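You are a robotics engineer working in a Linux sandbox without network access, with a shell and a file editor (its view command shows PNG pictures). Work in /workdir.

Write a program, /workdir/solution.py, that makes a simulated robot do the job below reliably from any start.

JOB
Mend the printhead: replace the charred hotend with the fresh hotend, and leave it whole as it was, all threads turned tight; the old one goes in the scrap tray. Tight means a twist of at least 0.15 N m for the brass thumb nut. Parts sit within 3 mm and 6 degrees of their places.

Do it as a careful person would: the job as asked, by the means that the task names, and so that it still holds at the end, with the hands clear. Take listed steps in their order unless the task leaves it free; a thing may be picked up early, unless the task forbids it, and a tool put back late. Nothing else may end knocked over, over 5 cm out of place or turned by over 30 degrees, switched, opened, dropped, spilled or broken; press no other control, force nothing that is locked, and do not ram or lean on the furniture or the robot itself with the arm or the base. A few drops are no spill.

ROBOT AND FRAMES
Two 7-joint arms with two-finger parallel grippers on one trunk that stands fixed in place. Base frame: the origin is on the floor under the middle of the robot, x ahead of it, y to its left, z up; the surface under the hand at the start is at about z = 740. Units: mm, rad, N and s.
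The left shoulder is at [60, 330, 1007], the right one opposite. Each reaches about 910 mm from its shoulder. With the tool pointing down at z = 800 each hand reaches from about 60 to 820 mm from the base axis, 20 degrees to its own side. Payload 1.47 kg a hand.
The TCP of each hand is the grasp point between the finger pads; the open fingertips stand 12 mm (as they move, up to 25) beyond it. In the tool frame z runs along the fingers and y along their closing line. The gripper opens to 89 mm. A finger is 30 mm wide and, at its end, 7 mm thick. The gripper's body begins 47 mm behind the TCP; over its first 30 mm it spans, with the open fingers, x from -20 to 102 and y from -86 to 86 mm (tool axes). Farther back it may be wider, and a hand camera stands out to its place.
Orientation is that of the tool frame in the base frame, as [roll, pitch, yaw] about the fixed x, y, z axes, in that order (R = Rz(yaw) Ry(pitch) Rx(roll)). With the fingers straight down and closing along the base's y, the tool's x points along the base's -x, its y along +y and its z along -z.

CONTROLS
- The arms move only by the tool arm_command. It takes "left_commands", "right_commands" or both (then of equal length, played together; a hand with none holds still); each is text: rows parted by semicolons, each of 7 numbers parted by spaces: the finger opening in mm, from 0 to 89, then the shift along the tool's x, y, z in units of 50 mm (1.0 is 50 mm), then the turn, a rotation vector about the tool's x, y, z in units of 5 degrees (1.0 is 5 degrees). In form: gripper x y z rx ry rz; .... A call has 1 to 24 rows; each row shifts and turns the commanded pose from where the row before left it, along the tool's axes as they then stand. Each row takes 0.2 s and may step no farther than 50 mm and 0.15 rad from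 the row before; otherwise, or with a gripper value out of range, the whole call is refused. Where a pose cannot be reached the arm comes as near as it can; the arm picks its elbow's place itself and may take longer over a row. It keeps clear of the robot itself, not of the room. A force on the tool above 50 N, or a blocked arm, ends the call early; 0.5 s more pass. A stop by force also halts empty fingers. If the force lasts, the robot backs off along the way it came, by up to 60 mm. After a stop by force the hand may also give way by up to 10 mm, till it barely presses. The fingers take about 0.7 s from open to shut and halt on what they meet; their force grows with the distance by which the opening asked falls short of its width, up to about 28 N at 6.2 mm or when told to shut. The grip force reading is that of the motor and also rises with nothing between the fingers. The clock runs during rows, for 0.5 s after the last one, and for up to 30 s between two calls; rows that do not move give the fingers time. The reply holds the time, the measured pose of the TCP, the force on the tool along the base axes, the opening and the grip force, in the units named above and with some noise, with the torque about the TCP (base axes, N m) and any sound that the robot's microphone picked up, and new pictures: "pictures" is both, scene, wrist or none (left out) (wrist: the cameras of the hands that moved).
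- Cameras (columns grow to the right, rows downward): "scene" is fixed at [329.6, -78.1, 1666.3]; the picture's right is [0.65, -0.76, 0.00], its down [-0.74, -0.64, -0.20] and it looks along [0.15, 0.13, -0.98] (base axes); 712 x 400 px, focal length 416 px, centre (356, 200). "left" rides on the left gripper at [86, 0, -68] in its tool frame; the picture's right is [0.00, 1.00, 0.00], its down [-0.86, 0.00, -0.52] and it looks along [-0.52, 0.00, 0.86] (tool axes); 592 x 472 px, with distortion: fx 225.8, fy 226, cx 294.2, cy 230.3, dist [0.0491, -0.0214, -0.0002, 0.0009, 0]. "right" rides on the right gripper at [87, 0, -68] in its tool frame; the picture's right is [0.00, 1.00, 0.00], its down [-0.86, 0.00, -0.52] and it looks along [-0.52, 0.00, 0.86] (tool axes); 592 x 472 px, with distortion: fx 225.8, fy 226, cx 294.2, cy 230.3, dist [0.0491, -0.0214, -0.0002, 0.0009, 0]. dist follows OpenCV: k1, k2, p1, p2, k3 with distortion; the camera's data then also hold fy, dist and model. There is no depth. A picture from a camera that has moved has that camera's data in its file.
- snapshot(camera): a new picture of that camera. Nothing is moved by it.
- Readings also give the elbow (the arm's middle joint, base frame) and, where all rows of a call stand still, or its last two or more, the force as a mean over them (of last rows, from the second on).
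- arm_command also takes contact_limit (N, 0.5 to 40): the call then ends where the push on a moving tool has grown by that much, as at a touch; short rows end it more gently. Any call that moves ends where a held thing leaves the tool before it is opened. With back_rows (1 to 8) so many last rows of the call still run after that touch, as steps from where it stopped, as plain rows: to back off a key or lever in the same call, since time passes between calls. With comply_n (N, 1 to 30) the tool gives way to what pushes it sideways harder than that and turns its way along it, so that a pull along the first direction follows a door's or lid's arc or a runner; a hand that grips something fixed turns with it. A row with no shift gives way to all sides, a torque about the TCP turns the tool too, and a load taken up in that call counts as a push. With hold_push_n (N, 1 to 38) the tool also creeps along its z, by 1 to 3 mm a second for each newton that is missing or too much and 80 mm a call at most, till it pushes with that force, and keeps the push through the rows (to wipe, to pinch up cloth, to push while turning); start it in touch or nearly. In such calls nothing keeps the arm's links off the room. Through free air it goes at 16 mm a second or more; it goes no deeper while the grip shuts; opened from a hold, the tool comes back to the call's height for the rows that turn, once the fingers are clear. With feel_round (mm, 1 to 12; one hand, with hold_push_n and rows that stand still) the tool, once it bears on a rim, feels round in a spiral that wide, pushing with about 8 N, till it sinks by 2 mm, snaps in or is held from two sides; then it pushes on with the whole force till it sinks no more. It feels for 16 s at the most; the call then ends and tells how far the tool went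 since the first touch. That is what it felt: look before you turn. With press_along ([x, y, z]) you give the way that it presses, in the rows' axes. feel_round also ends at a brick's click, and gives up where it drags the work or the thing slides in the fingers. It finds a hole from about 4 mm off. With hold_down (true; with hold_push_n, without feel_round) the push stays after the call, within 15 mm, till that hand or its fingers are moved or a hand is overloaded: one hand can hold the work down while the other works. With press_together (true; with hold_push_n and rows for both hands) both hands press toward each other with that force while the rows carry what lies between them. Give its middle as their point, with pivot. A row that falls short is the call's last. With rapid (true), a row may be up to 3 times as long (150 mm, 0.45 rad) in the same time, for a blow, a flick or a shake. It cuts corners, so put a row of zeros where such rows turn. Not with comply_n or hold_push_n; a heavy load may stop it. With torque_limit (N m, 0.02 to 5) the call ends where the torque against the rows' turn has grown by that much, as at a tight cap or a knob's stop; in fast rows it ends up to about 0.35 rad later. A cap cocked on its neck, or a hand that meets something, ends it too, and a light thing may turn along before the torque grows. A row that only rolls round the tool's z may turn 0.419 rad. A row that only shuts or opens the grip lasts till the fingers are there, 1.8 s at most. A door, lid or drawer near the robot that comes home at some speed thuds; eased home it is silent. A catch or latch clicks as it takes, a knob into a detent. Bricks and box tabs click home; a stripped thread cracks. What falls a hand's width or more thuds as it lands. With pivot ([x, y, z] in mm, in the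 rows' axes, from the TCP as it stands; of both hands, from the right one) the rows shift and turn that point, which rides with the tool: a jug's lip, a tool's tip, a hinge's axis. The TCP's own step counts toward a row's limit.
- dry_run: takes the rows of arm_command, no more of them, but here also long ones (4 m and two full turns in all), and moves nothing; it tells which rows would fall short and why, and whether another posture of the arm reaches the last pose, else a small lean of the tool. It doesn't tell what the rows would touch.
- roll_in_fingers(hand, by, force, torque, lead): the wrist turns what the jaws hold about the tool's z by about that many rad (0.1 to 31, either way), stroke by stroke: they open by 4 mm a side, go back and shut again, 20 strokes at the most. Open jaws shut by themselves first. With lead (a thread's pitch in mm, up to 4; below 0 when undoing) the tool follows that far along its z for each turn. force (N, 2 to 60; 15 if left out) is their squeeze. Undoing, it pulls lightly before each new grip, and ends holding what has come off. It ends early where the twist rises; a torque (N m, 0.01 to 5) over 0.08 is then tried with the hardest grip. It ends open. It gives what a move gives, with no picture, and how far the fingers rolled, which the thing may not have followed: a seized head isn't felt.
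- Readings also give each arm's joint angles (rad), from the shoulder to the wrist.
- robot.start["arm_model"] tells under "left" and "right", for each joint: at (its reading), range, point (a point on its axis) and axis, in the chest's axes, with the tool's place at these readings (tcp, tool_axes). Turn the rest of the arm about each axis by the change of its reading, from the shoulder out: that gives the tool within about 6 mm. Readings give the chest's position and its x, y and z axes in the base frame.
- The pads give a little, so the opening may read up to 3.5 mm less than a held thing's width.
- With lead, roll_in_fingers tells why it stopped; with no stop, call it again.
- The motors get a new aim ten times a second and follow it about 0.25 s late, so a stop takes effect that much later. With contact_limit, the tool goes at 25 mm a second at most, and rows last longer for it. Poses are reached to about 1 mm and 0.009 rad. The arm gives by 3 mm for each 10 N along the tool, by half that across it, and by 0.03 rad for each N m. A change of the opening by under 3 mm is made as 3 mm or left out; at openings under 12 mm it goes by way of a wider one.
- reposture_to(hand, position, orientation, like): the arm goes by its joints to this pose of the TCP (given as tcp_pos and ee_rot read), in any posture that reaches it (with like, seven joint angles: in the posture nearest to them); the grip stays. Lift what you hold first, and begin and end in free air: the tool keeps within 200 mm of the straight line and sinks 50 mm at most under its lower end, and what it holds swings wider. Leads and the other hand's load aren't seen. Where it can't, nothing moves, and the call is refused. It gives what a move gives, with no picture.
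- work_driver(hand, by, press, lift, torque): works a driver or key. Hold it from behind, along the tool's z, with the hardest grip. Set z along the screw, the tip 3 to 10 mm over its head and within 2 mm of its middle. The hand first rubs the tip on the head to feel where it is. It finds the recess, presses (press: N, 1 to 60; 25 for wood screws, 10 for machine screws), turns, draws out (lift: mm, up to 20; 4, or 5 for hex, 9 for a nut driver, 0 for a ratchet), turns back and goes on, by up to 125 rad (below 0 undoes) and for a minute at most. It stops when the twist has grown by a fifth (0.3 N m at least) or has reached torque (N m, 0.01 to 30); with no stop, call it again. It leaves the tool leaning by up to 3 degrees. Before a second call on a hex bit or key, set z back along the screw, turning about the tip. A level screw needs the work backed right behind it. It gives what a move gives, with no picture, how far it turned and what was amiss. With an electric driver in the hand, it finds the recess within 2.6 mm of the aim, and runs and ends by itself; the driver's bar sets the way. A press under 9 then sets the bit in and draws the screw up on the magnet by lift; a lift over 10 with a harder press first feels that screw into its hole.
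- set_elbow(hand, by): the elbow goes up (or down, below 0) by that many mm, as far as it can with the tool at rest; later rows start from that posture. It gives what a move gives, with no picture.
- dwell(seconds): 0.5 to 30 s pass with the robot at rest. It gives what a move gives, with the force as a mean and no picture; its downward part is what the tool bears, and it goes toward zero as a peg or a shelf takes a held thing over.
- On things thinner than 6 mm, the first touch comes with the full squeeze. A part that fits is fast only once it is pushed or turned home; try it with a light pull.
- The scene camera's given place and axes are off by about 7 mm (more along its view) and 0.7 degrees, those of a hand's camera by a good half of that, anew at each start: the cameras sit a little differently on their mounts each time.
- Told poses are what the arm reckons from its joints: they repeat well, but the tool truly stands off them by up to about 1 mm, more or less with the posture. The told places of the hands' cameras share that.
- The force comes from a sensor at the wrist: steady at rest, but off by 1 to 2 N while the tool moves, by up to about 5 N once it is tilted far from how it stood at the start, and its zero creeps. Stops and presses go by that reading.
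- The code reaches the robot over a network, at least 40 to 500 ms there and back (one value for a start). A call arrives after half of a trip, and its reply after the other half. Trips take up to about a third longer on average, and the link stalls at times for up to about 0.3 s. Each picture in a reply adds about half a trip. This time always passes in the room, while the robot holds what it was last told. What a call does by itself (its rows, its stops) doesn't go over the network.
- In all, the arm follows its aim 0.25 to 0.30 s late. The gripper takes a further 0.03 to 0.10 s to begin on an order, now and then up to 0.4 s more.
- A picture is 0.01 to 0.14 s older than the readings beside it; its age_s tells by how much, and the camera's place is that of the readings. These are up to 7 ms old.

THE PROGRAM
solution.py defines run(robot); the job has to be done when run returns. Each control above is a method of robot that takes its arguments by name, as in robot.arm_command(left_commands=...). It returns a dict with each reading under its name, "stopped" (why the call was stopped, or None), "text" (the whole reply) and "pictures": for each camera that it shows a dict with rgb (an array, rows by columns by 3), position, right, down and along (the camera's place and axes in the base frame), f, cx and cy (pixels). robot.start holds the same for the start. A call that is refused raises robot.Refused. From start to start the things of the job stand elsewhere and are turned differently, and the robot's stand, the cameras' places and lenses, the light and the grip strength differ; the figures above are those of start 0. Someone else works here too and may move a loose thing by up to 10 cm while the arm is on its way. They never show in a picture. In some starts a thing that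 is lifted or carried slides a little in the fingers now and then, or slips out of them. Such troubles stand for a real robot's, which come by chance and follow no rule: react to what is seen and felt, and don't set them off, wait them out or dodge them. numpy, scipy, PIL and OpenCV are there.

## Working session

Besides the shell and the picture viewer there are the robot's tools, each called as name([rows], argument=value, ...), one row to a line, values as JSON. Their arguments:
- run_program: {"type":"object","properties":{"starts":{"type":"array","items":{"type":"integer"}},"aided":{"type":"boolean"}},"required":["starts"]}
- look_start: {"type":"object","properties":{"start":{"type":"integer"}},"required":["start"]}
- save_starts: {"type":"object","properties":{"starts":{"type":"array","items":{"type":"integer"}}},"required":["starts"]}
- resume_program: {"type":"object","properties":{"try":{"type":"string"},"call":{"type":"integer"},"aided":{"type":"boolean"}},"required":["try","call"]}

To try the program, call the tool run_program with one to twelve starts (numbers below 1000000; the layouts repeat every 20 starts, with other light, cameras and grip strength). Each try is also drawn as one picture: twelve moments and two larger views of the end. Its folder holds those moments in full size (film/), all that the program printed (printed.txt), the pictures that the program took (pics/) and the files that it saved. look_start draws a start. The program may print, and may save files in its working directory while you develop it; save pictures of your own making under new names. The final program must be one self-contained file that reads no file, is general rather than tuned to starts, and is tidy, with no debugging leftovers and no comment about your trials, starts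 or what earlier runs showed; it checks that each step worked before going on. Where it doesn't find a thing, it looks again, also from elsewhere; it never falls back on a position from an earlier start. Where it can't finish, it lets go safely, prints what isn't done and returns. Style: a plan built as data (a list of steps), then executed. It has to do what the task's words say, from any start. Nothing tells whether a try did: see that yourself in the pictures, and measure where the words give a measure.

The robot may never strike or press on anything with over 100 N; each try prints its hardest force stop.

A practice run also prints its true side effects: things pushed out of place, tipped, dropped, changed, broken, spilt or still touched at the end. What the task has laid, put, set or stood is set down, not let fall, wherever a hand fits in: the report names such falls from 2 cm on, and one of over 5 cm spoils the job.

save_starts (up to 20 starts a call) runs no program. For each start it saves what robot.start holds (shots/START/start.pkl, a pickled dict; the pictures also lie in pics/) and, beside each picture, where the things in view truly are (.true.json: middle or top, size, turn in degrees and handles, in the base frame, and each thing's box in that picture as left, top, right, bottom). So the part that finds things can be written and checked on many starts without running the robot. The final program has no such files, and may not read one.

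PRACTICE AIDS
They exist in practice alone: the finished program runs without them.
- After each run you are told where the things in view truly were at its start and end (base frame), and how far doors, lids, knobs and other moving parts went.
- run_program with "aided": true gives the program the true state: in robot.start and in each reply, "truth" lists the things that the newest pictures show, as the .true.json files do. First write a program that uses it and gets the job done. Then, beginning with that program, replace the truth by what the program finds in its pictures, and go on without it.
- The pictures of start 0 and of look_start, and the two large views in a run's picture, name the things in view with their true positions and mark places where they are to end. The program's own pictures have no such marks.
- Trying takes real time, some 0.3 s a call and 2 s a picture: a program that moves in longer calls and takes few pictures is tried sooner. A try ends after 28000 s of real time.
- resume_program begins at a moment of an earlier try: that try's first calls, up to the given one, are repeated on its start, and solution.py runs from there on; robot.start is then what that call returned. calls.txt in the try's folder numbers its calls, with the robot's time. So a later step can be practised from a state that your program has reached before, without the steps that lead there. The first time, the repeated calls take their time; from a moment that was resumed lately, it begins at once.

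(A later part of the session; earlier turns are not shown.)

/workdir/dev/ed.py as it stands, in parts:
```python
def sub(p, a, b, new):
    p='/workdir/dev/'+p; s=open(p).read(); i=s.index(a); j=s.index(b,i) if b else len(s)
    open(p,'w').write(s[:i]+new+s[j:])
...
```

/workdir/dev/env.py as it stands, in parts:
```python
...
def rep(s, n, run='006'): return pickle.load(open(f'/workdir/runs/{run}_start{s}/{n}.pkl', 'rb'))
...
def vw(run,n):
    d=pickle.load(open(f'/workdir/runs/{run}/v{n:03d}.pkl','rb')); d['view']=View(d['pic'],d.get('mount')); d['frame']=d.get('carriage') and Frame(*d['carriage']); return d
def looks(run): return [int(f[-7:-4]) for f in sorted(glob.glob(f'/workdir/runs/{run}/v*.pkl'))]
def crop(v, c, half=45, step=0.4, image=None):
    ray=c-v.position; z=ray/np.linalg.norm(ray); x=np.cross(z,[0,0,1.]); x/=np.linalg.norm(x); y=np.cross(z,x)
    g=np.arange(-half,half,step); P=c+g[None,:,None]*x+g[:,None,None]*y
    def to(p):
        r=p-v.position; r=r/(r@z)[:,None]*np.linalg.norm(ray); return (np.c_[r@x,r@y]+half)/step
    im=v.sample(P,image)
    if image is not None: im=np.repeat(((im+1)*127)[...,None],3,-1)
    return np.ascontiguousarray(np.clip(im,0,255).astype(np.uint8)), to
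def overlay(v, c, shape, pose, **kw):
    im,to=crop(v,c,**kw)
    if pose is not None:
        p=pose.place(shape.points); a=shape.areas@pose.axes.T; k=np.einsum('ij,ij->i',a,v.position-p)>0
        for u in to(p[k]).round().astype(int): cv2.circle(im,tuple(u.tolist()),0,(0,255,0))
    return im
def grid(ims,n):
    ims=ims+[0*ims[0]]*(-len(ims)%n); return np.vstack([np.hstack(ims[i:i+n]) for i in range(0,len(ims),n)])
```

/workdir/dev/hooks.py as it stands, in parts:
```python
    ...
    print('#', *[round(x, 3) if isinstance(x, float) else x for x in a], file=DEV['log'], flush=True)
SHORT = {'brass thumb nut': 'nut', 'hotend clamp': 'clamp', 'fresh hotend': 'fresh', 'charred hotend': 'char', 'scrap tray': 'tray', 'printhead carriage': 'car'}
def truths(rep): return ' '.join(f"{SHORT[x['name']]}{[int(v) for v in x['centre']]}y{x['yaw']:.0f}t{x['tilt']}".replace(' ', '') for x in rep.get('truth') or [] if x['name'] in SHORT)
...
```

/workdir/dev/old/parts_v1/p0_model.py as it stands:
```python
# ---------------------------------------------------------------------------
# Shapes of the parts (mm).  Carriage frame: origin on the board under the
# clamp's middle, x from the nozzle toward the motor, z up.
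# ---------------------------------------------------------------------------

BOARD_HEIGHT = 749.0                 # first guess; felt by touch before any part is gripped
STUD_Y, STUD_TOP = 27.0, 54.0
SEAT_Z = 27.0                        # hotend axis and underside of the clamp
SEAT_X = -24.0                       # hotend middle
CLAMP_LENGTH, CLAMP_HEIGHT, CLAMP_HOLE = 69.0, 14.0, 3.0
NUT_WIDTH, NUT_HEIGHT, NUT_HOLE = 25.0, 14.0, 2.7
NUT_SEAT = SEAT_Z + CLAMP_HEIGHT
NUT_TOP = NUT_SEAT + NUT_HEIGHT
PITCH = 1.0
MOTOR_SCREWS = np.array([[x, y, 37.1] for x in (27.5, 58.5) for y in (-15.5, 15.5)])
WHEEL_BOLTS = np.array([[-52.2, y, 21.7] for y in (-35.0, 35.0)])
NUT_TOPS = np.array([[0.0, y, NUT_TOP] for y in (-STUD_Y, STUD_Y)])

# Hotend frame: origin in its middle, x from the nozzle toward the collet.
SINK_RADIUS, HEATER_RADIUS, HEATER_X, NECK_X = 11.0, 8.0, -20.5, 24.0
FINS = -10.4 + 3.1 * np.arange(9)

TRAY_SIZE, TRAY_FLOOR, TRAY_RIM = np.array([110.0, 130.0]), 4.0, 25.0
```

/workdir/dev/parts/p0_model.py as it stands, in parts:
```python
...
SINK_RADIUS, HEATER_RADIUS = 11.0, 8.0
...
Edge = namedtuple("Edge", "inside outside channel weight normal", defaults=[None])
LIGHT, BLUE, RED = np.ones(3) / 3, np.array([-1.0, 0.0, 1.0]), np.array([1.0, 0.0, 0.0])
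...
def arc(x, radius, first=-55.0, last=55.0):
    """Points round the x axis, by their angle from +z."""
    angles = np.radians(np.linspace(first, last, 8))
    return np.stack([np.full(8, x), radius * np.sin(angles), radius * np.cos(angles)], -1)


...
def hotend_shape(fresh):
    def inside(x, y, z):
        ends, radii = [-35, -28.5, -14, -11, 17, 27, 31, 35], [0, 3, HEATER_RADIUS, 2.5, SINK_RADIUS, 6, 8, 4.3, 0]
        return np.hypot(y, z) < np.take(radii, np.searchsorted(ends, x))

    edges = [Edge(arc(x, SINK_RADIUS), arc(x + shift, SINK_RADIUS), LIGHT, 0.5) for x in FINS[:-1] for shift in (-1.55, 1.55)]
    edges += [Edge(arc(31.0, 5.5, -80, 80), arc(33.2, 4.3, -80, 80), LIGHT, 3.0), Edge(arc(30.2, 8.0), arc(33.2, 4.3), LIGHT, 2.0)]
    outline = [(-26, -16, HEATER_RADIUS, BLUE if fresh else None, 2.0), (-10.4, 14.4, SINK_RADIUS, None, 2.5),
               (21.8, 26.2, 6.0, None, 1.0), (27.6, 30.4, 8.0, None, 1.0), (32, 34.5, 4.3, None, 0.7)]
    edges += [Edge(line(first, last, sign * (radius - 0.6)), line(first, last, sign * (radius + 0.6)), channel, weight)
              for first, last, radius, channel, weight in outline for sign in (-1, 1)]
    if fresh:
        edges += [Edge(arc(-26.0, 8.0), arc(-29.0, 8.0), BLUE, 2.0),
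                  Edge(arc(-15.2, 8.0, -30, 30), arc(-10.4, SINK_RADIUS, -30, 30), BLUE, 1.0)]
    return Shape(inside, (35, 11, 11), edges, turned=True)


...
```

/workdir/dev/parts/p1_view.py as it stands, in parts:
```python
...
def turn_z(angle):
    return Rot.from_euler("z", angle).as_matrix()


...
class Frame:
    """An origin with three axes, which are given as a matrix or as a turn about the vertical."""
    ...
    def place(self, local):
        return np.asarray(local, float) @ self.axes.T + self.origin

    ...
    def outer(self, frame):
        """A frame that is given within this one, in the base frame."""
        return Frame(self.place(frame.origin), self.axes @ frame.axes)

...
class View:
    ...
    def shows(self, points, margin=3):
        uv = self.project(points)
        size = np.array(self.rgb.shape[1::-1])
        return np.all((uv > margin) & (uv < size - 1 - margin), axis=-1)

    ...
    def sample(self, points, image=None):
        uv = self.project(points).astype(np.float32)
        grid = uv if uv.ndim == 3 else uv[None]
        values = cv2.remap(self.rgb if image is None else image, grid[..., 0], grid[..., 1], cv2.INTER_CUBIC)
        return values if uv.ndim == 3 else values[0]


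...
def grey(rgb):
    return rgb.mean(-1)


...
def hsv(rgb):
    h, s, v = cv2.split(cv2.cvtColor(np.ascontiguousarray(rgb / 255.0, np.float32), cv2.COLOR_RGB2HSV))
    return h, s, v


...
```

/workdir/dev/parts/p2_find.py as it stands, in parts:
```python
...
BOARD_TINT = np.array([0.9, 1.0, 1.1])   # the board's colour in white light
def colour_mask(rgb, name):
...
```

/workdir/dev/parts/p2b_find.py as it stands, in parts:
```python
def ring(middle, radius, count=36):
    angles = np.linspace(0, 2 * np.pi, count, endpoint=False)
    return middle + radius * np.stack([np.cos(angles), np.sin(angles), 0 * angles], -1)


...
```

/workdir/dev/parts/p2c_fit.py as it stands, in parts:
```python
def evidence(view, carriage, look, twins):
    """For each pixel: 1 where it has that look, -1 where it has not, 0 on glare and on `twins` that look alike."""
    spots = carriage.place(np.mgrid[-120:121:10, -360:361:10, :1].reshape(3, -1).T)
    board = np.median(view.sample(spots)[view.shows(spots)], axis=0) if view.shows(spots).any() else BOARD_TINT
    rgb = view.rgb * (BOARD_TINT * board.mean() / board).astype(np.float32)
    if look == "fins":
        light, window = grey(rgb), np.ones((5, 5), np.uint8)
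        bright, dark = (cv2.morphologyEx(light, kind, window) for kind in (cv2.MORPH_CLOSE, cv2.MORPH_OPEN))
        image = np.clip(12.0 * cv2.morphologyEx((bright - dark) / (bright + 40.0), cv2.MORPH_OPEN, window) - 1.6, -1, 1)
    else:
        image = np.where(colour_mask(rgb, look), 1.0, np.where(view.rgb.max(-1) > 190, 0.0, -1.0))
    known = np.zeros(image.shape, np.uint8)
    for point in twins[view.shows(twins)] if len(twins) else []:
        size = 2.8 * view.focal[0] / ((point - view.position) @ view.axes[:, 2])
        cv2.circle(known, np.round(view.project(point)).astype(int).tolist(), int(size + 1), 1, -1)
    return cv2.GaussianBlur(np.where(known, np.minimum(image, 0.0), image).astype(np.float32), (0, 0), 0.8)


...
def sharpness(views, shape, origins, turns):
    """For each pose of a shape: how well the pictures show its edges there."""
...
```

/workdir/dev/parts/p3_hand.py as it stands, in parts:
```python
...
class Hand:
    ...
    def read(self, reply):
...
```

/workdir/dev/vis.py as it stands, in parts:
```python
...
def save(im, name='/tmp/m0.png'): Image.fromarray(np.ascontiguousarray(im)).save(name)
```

```bash
cd /workdir/dev; grep -h -B3 '^# in hand' ../runs/012_start*/log.txt | grep -E 'look|in hand' | cut -c1-110; cat > /tmp/a1.py <<'E'
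exec(open('/workdir/dev/env.py').read())
import re
shape=hotend_shape(True)
ims=[]
for run in ['012_start2','012_start3','012_start6']:
    for n in looks(run):
        d=vw(run,n)
        if d['load']=='fresh hotend':
            pose=Frame(d['tcp'],d['axes']).outer(Frame(*d['hold'])); v=d['view']
            tr=[x for x in d['truth'] if x['name']=='fresh hotend'][0]
            xs=np.arange(-6,6.1,0.5)
            best=[]
            for x in xs:
                tri=np.array([[x,y,0] for y in np.arange(-1.5,1.6,0.25)])
                o=Frame(pose.origin,pose.yaw).place(tri)
                best.append(sharpness([v],shape,o,np.repeat(turn_z(pose.yaw)[None],len(o),0)).max())
            print(run,n,pose.origin-tr['centre'],(np.array(best)*100).round().astype(int))
            ims.append(overlay(v,pose.origin,shape,None,half=45,step=0.25))
save(grid(ims[:8],4))
E
python3 /tmp/a1.py
```

```text
# 207 look r [487.5, -30.5, 812.0] fresh[515,-30,793]y-89t0 clamp[443,-31,756]y-90t0 nut[539,54,756]y-7t0 nut[
# in hand [-0.12 -0.12  0.  ] 0.599
# 298 look r [488.1, -30.3, 811.6] fresh[516,-30,792]y91t109 clamp[443,-31,756]y-90t0 nut[539,54,756]y-7t0 nut
# in hand [-2.81  0.08  0.02] 0.61
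# 401 look r [487.8, -29.7, 812.1] fresh[515,-30,793]y91t129 clamp[443,-31,756]y-90t0 nut[539,54,756]y-7t0 nut
# in hand [ 0.   -0.25 -0.  ] 0.615
# 462 look r [487.6, -30.2, 812.0] fresh[515,-31,792]y-90t54 clamp[432,-31,756]y-95t0 nut[539,54,756]y-7t0 nut
# in hand [-4.06 -0.33  0.02] 0.653
# 530 look r [487.8, -30.9, 812.4] fresh[516,-31,792]y-89t1 clamp[432,-31,756]y-95t0 nut[539,54,756]y-7t0 nut[
# in hand [-3.06 -0.08  0.01] 0.661
# 599 look r [487.9, -30.4, 812.2] fresh[516,-30,793]y-89t1 clamp[432,-31,756]y-95t0 nut[539,54,756]y-7t0 nut[
# in hand [-3.62 -0.17  0.02] 0.668
# 674 look r [487.9, -30.9, 811.5] fresh[516,-31,792]y-90t18 clamp[432,-31,756]y-95t0 nut[539,54,756]y-7t0 nut
# in hand [-2.88 -0.17 -0.01] 0.671
# 215 look r [438.1, -78.6, 838.5] fresh[467,-79,817]y-89t11 clamp[393,-80,756]y-89t0 nut[491,4,756]y-11t0 nut
# in hand [-2.19  0.54  0.  ] 0.553
# 300 look r [438.6, -78.6, 811.2] fresh[466,-79,792]y89t142 clamp[393,-80,756]y-89t0 nut[491,4,756]y-11t0 nut
# in hand [-3.62  0.08 -0.01] 0.567
# 439 look r [587.4, 20.4, 811.9] fresh[616,20,793]y-91t1 clamp[543,19,756]y-91t0 nut[640,105,756]y-8t0 nut[64
# in hand [0.38 0.08 0.  ] 0.636
# 526 look r [587.2, 20.5, 812.3] fresh[615,20,793]y90t177 clamp[526,18,756]y-66t0 nut[640,105,756]y-8t0 nut[6
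# in hand [-3.19  0.   -0.01] 0.667
# 587 look r [586.9, 20.7, 811.1] fresh[615,21,793]y90t162 clamp[526,18,756]y-66t0 nut[640,105,756]y-8t0 nut[6
# in hand [-2.94  0.33  0.01] 0.663
# 670 look r [586.9, 20.0, 811.4] fresh[616,20,792]y14t90 clamp[526,18,756]y-66t0 nut[640,105,756]y-8t0 nut[64
# in hand [-2.56  0.46  0.01] 0.653
# 732 look r [587.5, 20.0, 811.3] fresh[615,20,793]y-91t51 clamp[526,18,756]y-66t0 nut[640,105,756]y-8t0 nut[6
# in hand [-3.25  0.29 -0.  ] 0.662
# 794 look r [587.5, 19.7, 810.5] fresh[616,19,792]y90t106 clamp[526,18,756]y-66t0 nut[640,105,756]y-8t0 nut[6
# in hand [-2.94  0.12 -0.01] 0.66
012_start2 207 [ 0.46 -0.19  1.5 ] [25 11 11 15 31 58 58 43 28 27 29 56 59 48 17 14 17 47 49 42 20 24 23 38 42]
012_start2 298 [ 0.14 -0.27  2.12] [27 24 12 12 20 56 60 57 31 26 30 46 60 58 23 16 16 31 53 51 30 24 22 21 39]
012_start2 401 [0.64 0.33 1.21] [27 19 12 15 17 52 58 52 31 31 32 54 61 57 24 16 14 34 51 45 16 21 22 23 43]
012_start2 462 [0.55 0.82 1.78] [18 21 24 51 64 62 37 31 34 43 60 59 34 15 14 22 50 48 32 13 21 24 43 43 34]
012_start2 530 [-0.2   0.07  1.76] [35 34 17 15 20 50 65 62 36 29 29 41 57 57 31 13 12 20 48 48 35 22 21 22 38]
012_start2 599 [-0.03 -0.43  1.37] [34 18 17 24 54 65 62 35 30 32 42 58 56 28 12 12 23 48 48 31 24 22 23 40 38]
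012_start2 674 [-0.1   0.18  1.56] [37 35 22 24 27 56 66 64 37 34 34 41 57 57 29 16 14 23 48 48 35 23 21 22 37]
012_start2 728 [ 0.15  0.6  -0.16] [13 14 35 53 53 39 24 24 41 64 67 45 20 16 28 50 51 32  6  3  5 24 27 22  4]
012_start3 215 [-0.86  0.31  1.52] [20 27 25 10  6  9 32 52 54 36 20 21 36 53 51 35 13 11 15 35 36 20  6  5  6]
012_start3 300 [0.51 0.27 1.52] [12 15 17 22 51 56 45 29 29 29 46 52 45 20 15 18 33 43 38 17 16 18 25 38 34]
012_start6 439 [-0.51  0.29  1.3 ] [26 26 12 11 18 31 60 60 41 28 29 33 61 62 47 18 17 20 45 49 45 20 20 19 36]
012_start6 526 [0.24 0.47 1.42] [35 19 17 23 31 64 66 49 29 28 31 55 57 48 15 14 16 43 49 44 22 22 21 34 37]
012_start6 587 [-0.14 -0.48  0.3 ] [36 35 15 16 18 42 65 63 39 27 28 39 59 58 38 15 12 16 45 48 40 25 21 19 40]
012_start6 670 [-1.06  0.19  1.32] [33 35 32 12 14 18 51 64 60 31 26 27 45 59 56 24 12 12 24 43 45 23 20 18 20]
012_start6 732 [ 0.41 -0.3   0.12] [36 18 16 22 41 65 65 39 26 28 39 55 57 37 15 15 17 44 44 34 20 20 20 36 36]
012_start6 794 [-0.52  0.55  1.13] [36 34 19 18 24 45 65 61 33 24 27 42 58 58 32 15 14 18 44 45 33 20 19 18 36]
```

View /tmp/m0.png

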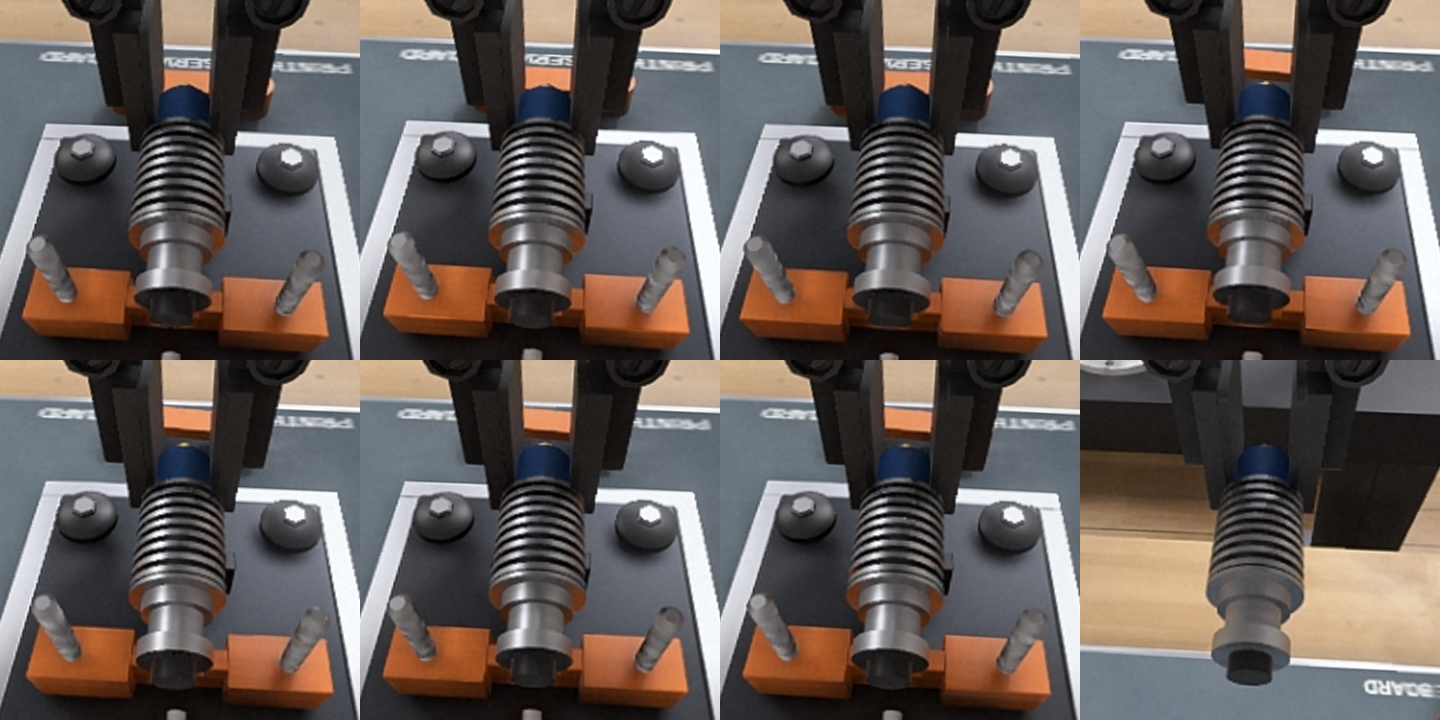

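```bash
cd /workdir/dev; cat > /tmp/a2.py <<'E'
exec(open('/workdir/dev/env.py').read())
shape=hotend_shape(True)
ims=[]
for run,n,dx in [('012_start2',298,0.2),('012_start2',298,-2.8),('012_start2',728,-1.2),('012_start6',526,0.0)]:
    d=vw(run,n)
    pose=Frame(d['tcp'],d['axes']).outer(Frame(*d['hold'])); v=d['view']
    p=Frame(Frame(pose.origin,pose.yaw).place([dx,0,0]),pose.yaw)
    im,to=crop(v,pose.place([8,0,0]),half=32,step=0.09)
    out=[]
    for e in shape.edges:
        for pts,col in ((e.inside,(0,255,0)),(e.outside,(255,0,255))):
            for u in to(p.place(pts)).round().astype(int): cv2.circle(im,tuple(u.tolist()),2,col,-1)
        a,b=v.sample(p.place(e.inside)),v.sample(p.place(e.outside))
        st=(a-b)/((a.mean(-1)+b.mean(-1))[:,None]/2+30)
        c=np.abs(st).mean(-1) if e.channel is None else st@e.channel
        out.append(np.tanh(2*c).mean())
    print(np.round(np.array(out)*100).astype(int))
    ims.append(im)
save(grid(ims,2))
E
python3 /tmp/a2.py
```

```text
[ 58  76  92  94  97  97  97  97  97  97  97  98  98  98  98  96 -26  94  46  21  39  71  76  41  52  65  40  42  83  70]
[-6  6 56 74 91 93 97 96 97 96 96 96 97 98 98 97 96 95 62 24 42 78 79 55 58 18 27 11  5  8]
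[38 42 70 56 69 63 79 80 86 87 86 85 87 86 85 85 70 94 36 25 22 66 22 54 27 66 65 79  8 54]
[75 76 94 93 97 99 99 98 98 99 99 98 98 97 95 93 -8 92 44 33 67 51 79 60 54 46 31 34 15 57]
```

View /tmp/m0.png

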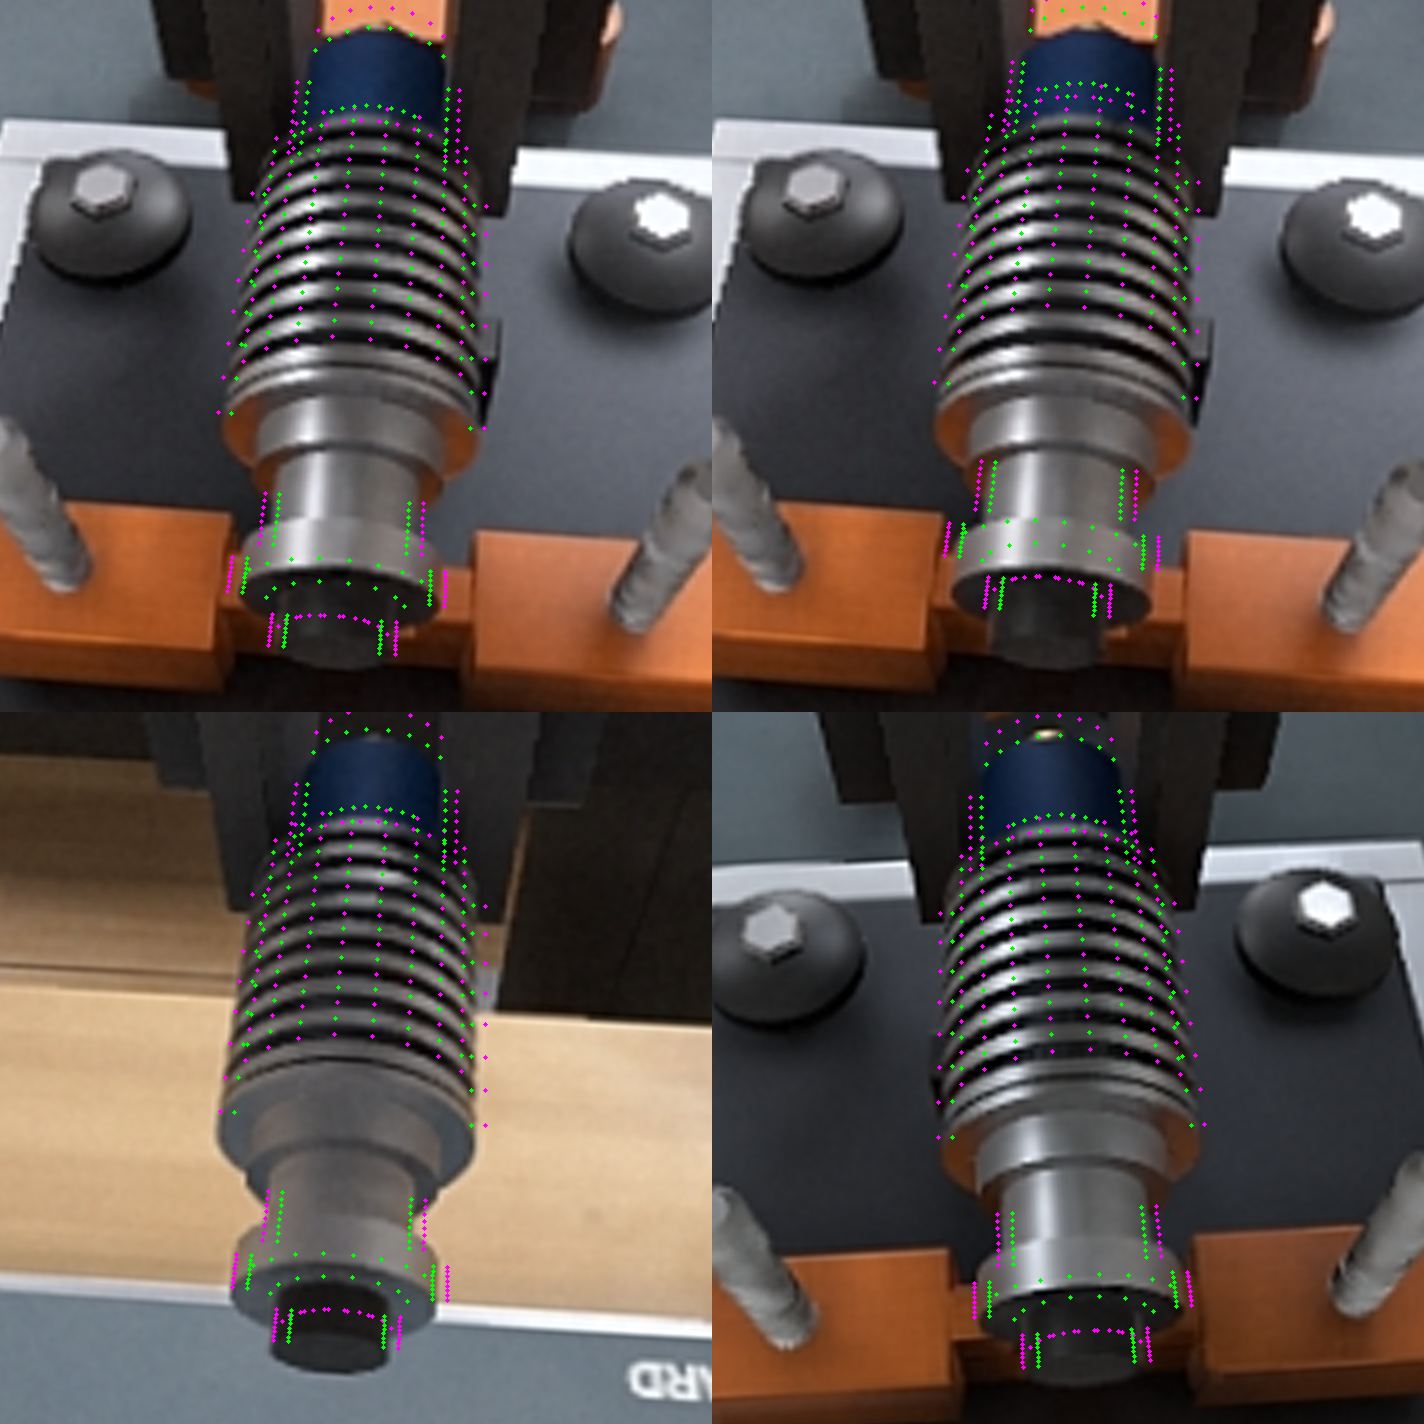

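```bash
cd /workdir/dev; cat > /tmp/a3.py <<'E'
exec(open('/workdir/dev/env.py').read())
base=hotend_shape(True)
import copy
def variant(k):
    s=copy.copy(base); E=list(base.edges)
    if k>=1:
        E[16]=Edge(arc(28.6, 8.0,-40,40), arc(31.6, 4.3,-40,40), LIGHT, 2.0)
        E[17]=Edge(arc(30.2, 8.0), arc(33.2, 4.3), LIGHT, 2.0)
        E[-1]=E[-1]._replace(weight=3.0)
    if k==2:
        E[-2]=Edge(arc(-25.0, 8.0), arc(-29.0, 8.0), BLUE, 2.0)
    s.edges=E; return s
for k in (1,2):
  shape=variant(k)
  for run in ['012_start2','012_start3','012_start6']:
    for n in looks(run):
        d=vw(run,n)
        if d['load']=='fresh hotend':
            pose=Frame(d['tcp'],d['axes']).outer(Frame(*d['hold'])); v=d['view']
            xs=np.arange(-6,6.1,0.5)
            best=[]
            for x in xs:
                tri=np.array([[x,y,0] for y in np.arange(-1.5,1.6,0.25)])
                o=Frame(pose.origin,pose.yaw).place(tri)
                best.append(sharpness([v],shape,o,np.repeat(turn_z(pose.yaw)[None],len(o),0)).max())
            b=np.array(best); pk=[(xs[i],int(100*b[i])) for i in range(1,len(b)-1) if b[i]>b[i-1] and b[i]>=b[i+1]]
            print(k,run,n,[(float(a),c) for a,c in pk])
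E
python3 /tmp/a3.py
```

```text
1 012_start2 207 [(-3.0, 45), (0.0, 69), (2.5, 44), (4.5, 15)]
1 012_start2 298 [(-3.0, 47), (0.0, 71), (3.0, 45)]
1 012_start2 401 [(-3.0, 45), (0.0, 70), (3.0, 46), (4.5, 15)]
1 012_start2 462 [(-4.0, 51), (-1.0, 70), (2.0, 45), (5.5, 39)]
1 012_start2 530 [(-3.0, 53), (0.0, 68), (3.0, 43)]
1 012_start2 599 [(-3.5, 52), (-0.5, 68), (2.5, 42)]
1 012_start2 674 [(-3.0, 54), (0.0, 67), (3.5, 42)]
1 012_start2 728 [(-4.0, 44), (-1.0, 67), (2.0, 55), (5.0, 26)]
1 012_start3 215 [(-5.5, 27), (-2.0, 42), (0.5, 55), (3.5, 40)]
1 012_start3 300 [(-3.5, 44), (-0.5, 61), (2.5, 42), (5.5, 32)]
1 012_start6 439 [(-3.0, 48), (0.5, 70), (3.5, 47)]
1 012_start6 526 [(-3.0, 53), (0.0, 65), (3.0, 44)]
1 012_start6 587 [(-4.5, 16), (-3.0, 53), (0.0, 65), (3.5, 45)]
1 012_start6 670 [(-5.5, 36), (-2.5, 51), (0.5, 67), (4.0, 41)]
1 012_start6 732 [(-3.5, 52), (-0.5, 64), (2.5, 43)]
1 012_start6 794 [(-3.0, 53), (0.0, 65), (3.5, 42)]
2 012_start2 207 [(-3.0, 45), (0.0, 70), (2.5, 44), (4.5, 15)]
2 012_start2 298 [(-3.0, 48), (0.0, 72), (3.0, 45)]
2 012_start2 401 [(-3.0, 46), (0.0, 71), (3.0, 46), (4.5, 15)]
2 012_start2 462 [(-4.0, 52), (-1.0, 71), (2.0, 45), (5.5, 39)]
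2 012_start2 530 [(-3.0, 53), (0.0, 69), (3.0, 43)]
2 012_start2 599 [(-3.5, 53), (-0.5, 70), (2.5, 42)]
2 012_start2 674 [(-3.0, 54), (0.0, 69), (3.5, 42)]
2 012_start2 728 [(-4.0, 44), (-1.0, 69), (2.0, 55), (5.0, 26)]
2 012_start3 215 [(-5.5, 28), (-2.0, 42), (1.0, 56), (3.5, 40)]
2 012_start3 300 [(-3.5, 45), (-0.5, 62), (2.5, 42), (5.5, 32)]
2 012_start6 439 [(-3.0, 49), (0.5, 71), (3.5, 47)]
2 012_start6 526 [(-3.0, 53), (0.0, 68), (3.0, 44)]
2 012_start6 587 [(-4.5, 16), (-3.0, 53), (0.0, 68), (3.5, 45)]
2 012_start6 670 [(-5.5, 36), (-2.5, 51), (0.5, 69), (4.0, 41)]
2 012_start6 732 [(-3.5, 53), (-0.5, 67), (2.5, 43)]
2 012_start6 794 [(-3.0, 53), (0.0, 68), (3.5, 42)]
```

```bash
cd /workdir/runs; for s in 3 6; do echo == $s; grep -E '^# (STEP|TROUBLE|LOCATED|DROPPED|sightings|fit |grip|set down|free)' 012_start$s/log.txt | cut -c1-130 | sed -n '/STEP 4/,$p' | head -75; done
```

```text
== 3
# STEP 4 take off the right thumb nut after call 34 t 57.5
# grip [0. 0. 0.] -180.0 (25.0, 3.6, 0.0, True) cost -2.999 clear 3.393
# free place [ -0.  -83.7   0. ]
# set down True 1.172
# STEP 5 clear the right hand after call 80 t 142.9
# STEP 6 take off the left thumb nut after call 82 t 146.0
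# grip [0. 0. 0.] -180.0 (25.0, 3.6, 0.0, True) cost -3.0 clear 3.393
# free place [ 0.  83.7  0. ]
# DROPPED left thumb nut [ 0.01 84.11 57.94]
# TROUBLE dev drop of the left thumb nut
# sightings [[-0.0, 83.0]]
# fit [0.57 0.72 2.02]
# LOCATED nut [ 1.1  83.85  6.49] az -124 tilt 1 rating 2.02 ('err', [-0.5, 0.0, -0.5], -11.0, 0)
# grip [0. 0. 0.] -90.0 (25.0, 3.6, 0.0, True) cost -2.973 clear 3.4
# STEP 7 take off the clamp after call 138 t 248.1
# grip [0. 0. 0.] -180.0 (69.0, np.float64(2.3), np.float64(-0.0), True) cost -3.0 clear 20.7
# free place [-97.   0.   0.]
# set down True 0.098
# STEP 8 lay the charred hotend in the scrap tray after call 156 t 274.3
# grip [-28.  -0.   0.] -180.0 (16.0, 6.6, 0.0, True) cost -3.0 clear 9.4
# set down True 0.052
# fit [0.79 0.3  0.59 1.72]
# LOCATED char [  2.53 189.64  15.46] az -0 tilt 2 rating 1.717 ('err', [-0.4, 0.0, 0.5], -90.0, 0)
# grip [-28.  -0.   0.] 180.0 (16.0, 6.6, 0.0, True) cost 11.558 clear 7.895
# STEP 9 clear the left hand after call 189 t 316.7
# STEP 10 seat the fresh hotend after call 191 t 326.3
# sightings [[-35.0, -154.0]]
# fit [0.65 0.5  0.55 1.68]
# LOCATED fresh [ -48.87 -170.38   11.44] az -136 tilt 2 rating 1.683 ('err', [0.4, 0.7, 1.6], 134.0, 0)
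# grip [-28.   0.   0.] 44.0 (16.0, 6.6, 0.0, True) cost -2.169 clear 4.4
# TROUBLE the fresh hotend stands too high
# fit [0.61 0.5  0.66 1.89]
# LOCATED fresh [-51.78 -10.35  23.93] az 130 tilt 2 rating 1.888 ('err', [0.4, 1.0, 2.1], -140.0, 163)
# grip [16. -0.  0.] -50.0 (22.0, 7.0, 2.3, False) cost 5.378 clear 0.471
# free place [ -70. -130.    0.]
# set down True 0.119
# fit [0.58 0.54 0.54 1.64]
# LOCATED fresh [ -69.22 -129.72   11.89] az -0 tilt 2 rating 1.636 ('err', [0.6, 0.7, 2.0], 90.0, 162)
# grip [-28.   0.   0.] 180.0 (16.0, 6.6, 0.0, True) cost -2.452 clear 4.4
# DROPPED fresh hotend [ -97.15 -129.29   60.24]
# TROUBLE dev drop of the fresh hotend
# sightings [[-94.0, -139.0]]
# fit [0.65 0.48 0.53 1.61]
# LOCATED fresh [ -73.88 -140.57   12.15] az -1 tilt 2 rating 1.614 ('err', [1.1, -0.2, 2.3], 89.0, 141)
# grip [-28.   0.   0.] 179.0 (16.0, 6.6, 0.0, True) cost -2.593 clear 4.4
# TROUBLE the fresh hotend stands too high
# fit [0.54 0.44 0.59 1.67]
# LOCATED fresh [-81.1   -7.89  18.27] az -88 tilt 3 rating 1.672 ('err', [0.3, 0.4, 1.4], 180.0, 61)
# grip [38.  0.  0.] -88.0 (16.0, 2.0, 6.0, False) cost 6.063 clear 1.312
# free place [ -70. -130.    0.]
# TROUBLE the fresh hotend slipped out of the fingers
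# sightings [[-87.0, 16.0]]
# fit [0.68 0.55 0.62 1.86]
# LOCATED fresh [-87.89  -4.54  11.69] az -94 tilt 2 rating 1.864 ('err', [-0.4, 0.1, 1.9], 176.0, 21)
# grip [-37.  -0.   0.] 86.0 (16.0, 2.0, 5.0, False) cost 14.915 clear -4.145
# free place [ -70. -130.    0.]
# TROUBLE the fingers do not get round the fresh hotend
# fit [0.64 0.61 0.63 1.88]
# LOCATED fresh [-87.97  -4.8   11.66] az -94 tilt 2 rating 1.879 ('err', [-0.5, 0.0, 1.8], 176.0, 20)
# grip [38. -0.  0.] -94.0 (16.0, 2.0, 6.0, False) cost 15.681 clear -4.337
# free place [ -70. -130.    0.]
# TROUBLE the fingers do not get round the fresh hotend
# fit [0.65 0.62 0.64 1.91]
# LOCATED fresh [-87.75  -5.12  11.48] az -94 tilt 2 rating 1.914 ('err', [0.5, 0.1, 1.6], 176.0, 19)
# grip [-28.  -0.   0.] 86.0 (16.0, 6.6, 0.0, True) cost 16.668 clear -8.745
# TROUBLE the fingers do not get round the fresh hotend
# fit [0.64 0.61 0.65 1.93]
# LOCATED fresh [-87.65  -4.66  11.59] az -94 tilt 2 rating 1.933 ('err', [0.7, 0.1, 1.8], 176.0, 19)
# grip [26.  0.  0.] -94.0 (22.0, 2.0, 5.3, False) cost 16.786 clear -4.318
# free place [ -70. -130.    0.]
# TROUBLE the fingers do not get round the fresh hotend
== 6
# STEP 4 take off the right thumb nut after call 34 t 63.7
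# grip [0. 0. 0.] -180.0 (25.0, 3.6, 0.0, True) cost -3.0 clear 3.393
# free place [ -0.  -83.7   0. ]
# DROPPED right thumb nut [  0.08 -84.27  29.54]
# TROUBLE dev drop of the right thumb nut
# sightings [[-1.0, -83.0]]
# fit [0.62 0.74 2.1 ]
# LOCATED nut [  0.3  -83.73   6.23] az 82 tilt 4 rating 2.104 ('err', [0.4, 0.2, 0.2], -52.0, 0)
# grip [0. 0. 0.] 60.0 (25.0, 3.6, 0.0, True) cost -2.974 clear 3.4
# STEP 5 clear the right hand after call 92 t 162.7
# STEP 6 take off the left thumb nut after call 94 t 171.1
# grip [0. 0. 0.] 180.0 (25.0, 3.6, 0.0, True) cost -2.999 clear 3.393
# free place [ 0.  83.7  0. ]
# DROPPED left thumb nut [ 0.31 83.92 35.74]
# TROUBLE dev drop of the left thumb nut
# sightings [[-1.0, 86.0]]
# fit [0.09 0.74 1.58]
# LOCATED nut [ 0.32 85.6   6.2 ] az 93 tilt 3 rating 1.577 ('err', [-0.3, 1.3, -0.0], -8.0, 0)
# grip [0. 0. 0.] -105.0 (25.0, 3.6, 0.0, True) cost -2.885 clear 3.4
# STEP 7 take off the clamp after call 151 t 274.7
# grip [0. 0. 0.] -180.0 (69.0, np.float64(2.3), np.float64(-0.0), True) cost -3.0 clear 20.7
# free place [-97.  -0.   0.]
# DROPPED clamp [-96.54  -0.13  28.04]
# TROUBLE dev drop of the clamp
# sightings [[-98.0, 0.0]]
# fit [-0.25  0.37  0.49]
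# LOCATED clamp [-97.76 -19.04 -13.54] az 83 tilt 59 rating 0.486 ('err', [-0.8, -17.7, -19.8], -91.0, 0)
# sightings [[-95.0, 0.0]]
# fit [-0.21  0.38  0.54]
# LOCATED clamp [-96.74 -20.93 -14.54] az 71 tilt 62 rating 0.538 ('err', [0.3, -19.6, -20.8], -91.0, 0)
# sightings [[-96.0, -1.0]]
# sightings [[-93.0, -0.0]]
# sightings []
# sightings []
# sightings [[-98.0, -2.0]]
# sightings [[-96.0, -3.0]]
# sightings []
# sightings [[-86.0, -11.0]]
# sightings [[-97.0, -7.0]]
# TROUBLE the clamp is not to be seen
# sightings [[-98.0, 0.0]]
# fit [-0.23  0.38  0.52]
# LOCATED clamp [-97.71 -20.03 -13.66] az 77 tilt 62 rating 0.519 ('err', [-0.7, -18.7, -19.9], -91.0, 0)
# sightings [[-95.0, 0.0]]
# fit [-0.2   0.37  0.55]
# LOCATED clamp [-96.96 -17.52 -11.41] az 77 tilt 61 rating 0.552 ('err', [0.0, -16.2, -17.6], -91.0, 0)
# sightings [[-96.0, -0.0]]
# sightings [[-94.0, 2.0]]
# sightings []
# sightings []
# sightings [[-99.0, -2.0]]
# sightings [[-96.0, -3.0]]
# sightings []
# sightings [[-86.0, -13.0]]
# sightings [[-97.0, -7.0]]
# TROUBLE the clamp is not to be seen
# sightings [[-98.0, 0.0]]
# fit [-0.27  0.4   0.54]
# LOCATED clamp [-94.97 -13.15  -9.25] az -87 tilt 53 rating 0.54 ('err', [2.0, -11.8, -15.5], -91.0, 0)
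# sightings [[-95.0, 1.0]]
# fit [-0.26  0.39  0.53]
# LOCATED clamp [-97.08 -20.82 -14.27] az -108 tilt 63 rating 0.528 ('err', [-0.1, -19.5, -20.5], -91.0, 0)
# sightings [[-96.0, -1.0]]
# sightings [[-94.0, 1.0]]
# sightings []
# sightings []
# sightings [[-98.0, -3.0]]
# sightings [[-96.0, -4.0]]
# sightings []
# sightings []
# sightings [[-97.0, -7.0]]
# TROUBLE the clamp is not to be seen
# sightings [[-98.0, 0.0]]
# fit [-0.21  0.37  0.53]
# LOCATED clamp [-97.07 -16.51 -11.96] az 93 tilt 54 rating 0.527 ('err', [-0.1, -15.2, -18.2], -91.0, 0)
```

```bash
cd /workdir/dev; python3 - <<'E'
exec(open('ed.py').read())
p='parts/p0_model.py'
rep(p,"edges += [Edge(arc(31.0, 5.5, -80, 80), arc(33.2, 4.3, -80, 80), LIGHT, 3.0), Edge(arc(30.2, 8.0), arc(33.2, 4.3), LIGHT, 2.0)]",
"edges += [Edge(arc(28.6, 8.0, -40, 40), arc(31.6, 4.3, -40, 40), LIGHT, 2.0), Edge(arc(30.2, 8.0), arc(33.2, 4.3), LIGHT, 2.0)]")
rep(p,"Edge(arc(-26.0, 8.0), arc(-29.0, 8.0), BLUE, 2.0)","Edge(arc(-25.0, 8.0), arc(-29.0, 8.0), BLUE, 2.0)")
rep(p,"arc(-10.4, SINK_RADIUS, -30, 30), BLUE, 1.0)","arc(-10.4, SINK_RADIUS, -30, 30), BLUE, 3.0)")
E
cat ed.py; cat > /tmp/a4.py <<'E'
exec(open('/workdir/dev/env.py').read())
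run='012_start6'
L=[eval(l) for l in open(f'/workdir/runs/{run}/located.txt')]
ims=[]
for e,look in ((L[1],'brass'),(L[2],'orange')):
    c=np.array(e['truth']['centre'],float)
    ds=[vw(run,n) for n in e['looks']]
    ims+=[crop(d['view'],c,half=45,step=0.3)[0] for d in ds]
    ims+=[crop(d['view'],c,half=45,step=0.3,image=evidence(d['view'],d['frame'],look,[]))[0] for d in ds]
    for d in ds:
        v=d['view']; print(look, v.sample(c+[[0,6,7]]), v.sample(c+[[0,-8,7]]), np.median(v.sample(d['frame'].place(np.mgrid[-120:121:10, -360:361:10, :1].reshape(3, -1).T))[v.shows(d['frame'].place(np.mgrid[-120:121:10, -360:361:10, :1].reshape(3, -1).T))],axis=0))
save(grid(ims,4))
E
python3 /tmp/a4.py
```

```text
def sub(p, a, b, new):
    p='/workdir/dev/'+p; s=open(p).read(); i=s.index(a); j=s.index(b,i) if b else len(s)
    open(p,'w').write(s[:i]+new+s[j:])
def rep(p, old, new):
    p='/workdir/dev/'+p; s=open(p).read(); assert s.count(old)==1,(old,s.count(old)); open(p,'w').write(s.replace(old,new))
brass [[95.89 77.03 28.91]] [[98.34 79.14 30.17]] [72.8  63.92 67.12]
brass [[96.64 75.74 28.1 ]] [[89.89 69.32 23.76]] [72.13 60.87 64.24]
brass [[135.41 109.03  45.64]] [[129.6  104.07  41.3 ]] [84.49 81.46 86.28]
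brass [[116.25  93.25  36.23]] [[118.1   95.02  37.92]] [79.09 88.65 96.7 ]
orange [[176.12  96.11  33.23]] [[179.81  98.33  32.23]] [70.77 65.16 67.6 ]
orange [[181.28  98.63  35.91]] [[187.23 102.97  37.76]] [71.01 67.44 68.7 ]
orange [[155.95  83.84  35.03]] [[157.22  85.93  37.47]] [66.62 78.56 84.72]
orange [[170.43  93.02  35.59]] [[169.87  92.77  34.87]] [71.95 85.   91.3 ]
```

View /tmp/m0.png

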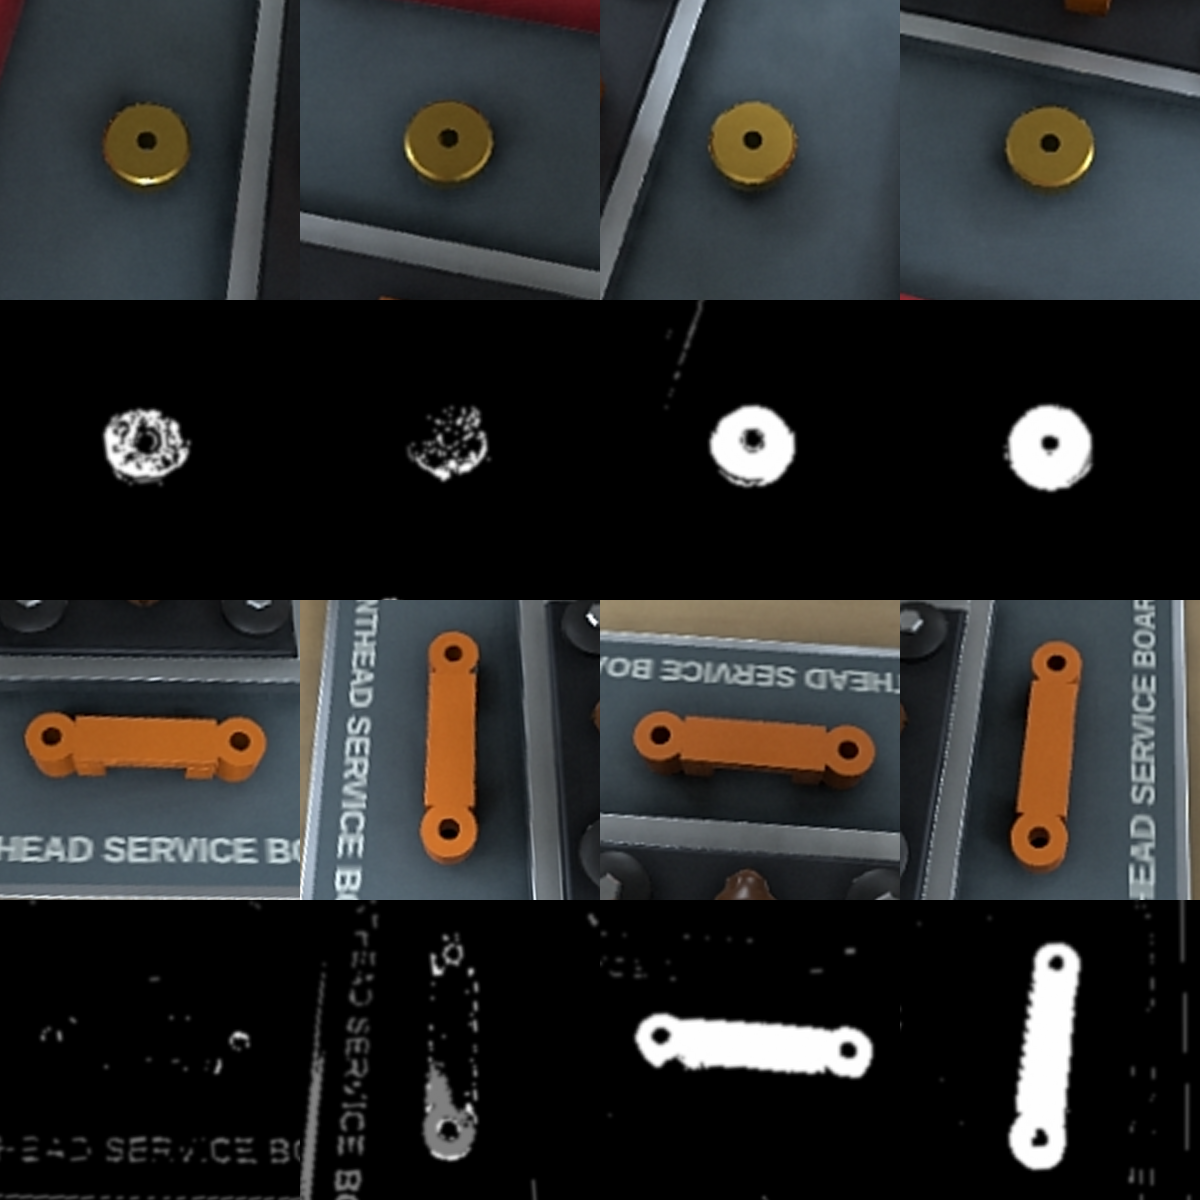

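```bash
cd /workdir/dev; python3 - <<'E'
exec(open('ed.py').read())
sub('parts/p2c_fit.py','def evidence(','    if look == "fins"','''def in_white_light(view, carriage):
    """The picture with its colour cast taken out, as the board shows that."""
    spots = carriage.place(np.mgrid[-120:121:6, -360:361:6, :1].reshape(3, -1).T)
    colours = view.sample(spots)
    colours = colours[view.shows(spots) & colour_mask(colours[None], "board")[0] & (grey(colours) > 0.6 * np.median(grey(colours)))]
    tint = np.median(colours / grey(colours)[:, None], axis=0) if len(colours) > 50 else BOARD_TINT
    return view.rgb * (BOARD_TINT / tint).astype(np.float32)


def evidence(view, carriage, look, twins):
    """For each pixel: 1 where it has that look, -1 where it has not, 0 on glare and on `twins` that look alike."""
    rgb = in_white_light(view, carriage)
''')
E
cat > /tmp/a5.py <<'E'
exec(open('/workdir/dev/env.py').read())
for run in sorted(glob.glob('/workdir/runs/0[01][0-9]_start*')):
    run=run.split('/')[-1]
    N=looks(run)
    if not N: continue
    T=[];H={'orange':[],'brass':[],'blue':[]}
    for n in N[::2][:30]:
        d=vw(run,n)
        if not d['frame'] or not d.get('truth'): continue
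        v=d['view']; rgb=in_white_light(v,d['frame']); k=rgb.reshape(-1,3).sum(0)/v.rgb.reshape(-1,3).sum(0); T.append(k)
        for t in d['truth']:
            c=np.array(t['centre'],float)
            if t['name']=='hotend clamp' and t['tilt']==0: key,p='orange',c+[[0,0,7],[1,1,7],[-1,-1,7]]
            elif t['name']=='brass thumb nut' and t['tilt']==0: key,p='brass',ring(c+[0,0,7],7.5,8)
            else: continue
            if not v.shows(p).all(): continue
            col=np.median(v.sample(p,rgb),0); h,s,val=hsv(col[None,None])
            if s>0.3 and col[0]>col[2]: H[key].append([h[0,0],s[0,0],val[0,0]])
    if T: print(run,len(T),np.min(T,0),np.max(T,0),*[f'{k} {np.percentile(x,3,axis=0)} {np.percentile(x,97,axis=0)}' for k,x in H.items() if x])
E
python3 /tmp/a5.py
```

```text
Traceback (most recent call last):
  File "/tmp/a5.py", line 12, in <module>
    c=np.array(t['centre'],float)
               ~^^^^^^^^^^
KeyError: 'centre'
```

```bash
cd /workdir/dev; sed -i "s/for t in d\['truth'\]:/for t in [t for t in d['truth'] if 'centre' in t]:/" /tmp/a5.py; python3 /tmp/a5.py
```

```text
009_start0 2 [0.94 0.99 1.06] [0.94 0.99 1.07] orange [22.81  0.72  0.69] [24.3   0.83  0.77] brass [38.84  0.61  0.44] [43.98  0.73  0.82]
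009_start1 7 [1.01 1.   0.97] [1.04 1.   1.  ] orange [16.73  0.56  0.61] [23.05  0.8   0.72] brass [38.5   0.45  0.49] [50.33  0.71  0.96]
009_start14 9 [1.02 0.99 0.96] [1.05 1.   0.99] orange [17.37  0.52  0.73] [23.9   0.81  0.96] brass [37.92  0.42  0.47] [47.55  0.71  0.93]
009_start15 1 [0.99 1.01 1.  ] [0.99 1.01 1.  ] orange [24.33  0.79  0.88] [24.33  0.79  0.88] brass [40.79  0.7   0.76] [40.93  0.7   0.78]
009_start2 10 [0.98 0.99 1.02] [0.99 1.   1.03] orange [19.96  0.37  0.82] [26.52  0.81  0.97] brass [38.41  0.4   0.52] [58.8   0.7   0.99]
009_start3 4 [0.99 1.   1.01] [1.   1.   1.01] orange [20.12  0.65  0.64] [24.44  0.82  0.74] brass [38.85  0.36  0.45] [54.99  0.71  0.92]
012_start2 28 [0.98 0.99 1.01] [0.99 1.   1.02] orange [22.17  0.49  0.63] [28.65  0.82  0.99] brass [35.55  0.54  0.46] [47.43  0.71  0.92]
012_start3 28 [0.99 1.   1.  ] [1.   1.   1.01] orange [18.6   0.54  0.6 ] [25.14  0.84  0.83] brass [37.57  0.59  0.37] [44.29  0.72  0.74]
012_start6 28 [1.01 0.98 0.97] [1.06 0.98 1.01] orange [15.3   0.44  0.59] [24.79  0.84  0.9 ] brass [36.92  0.64  0.37] [40.86  0.74  0.8 ]
```

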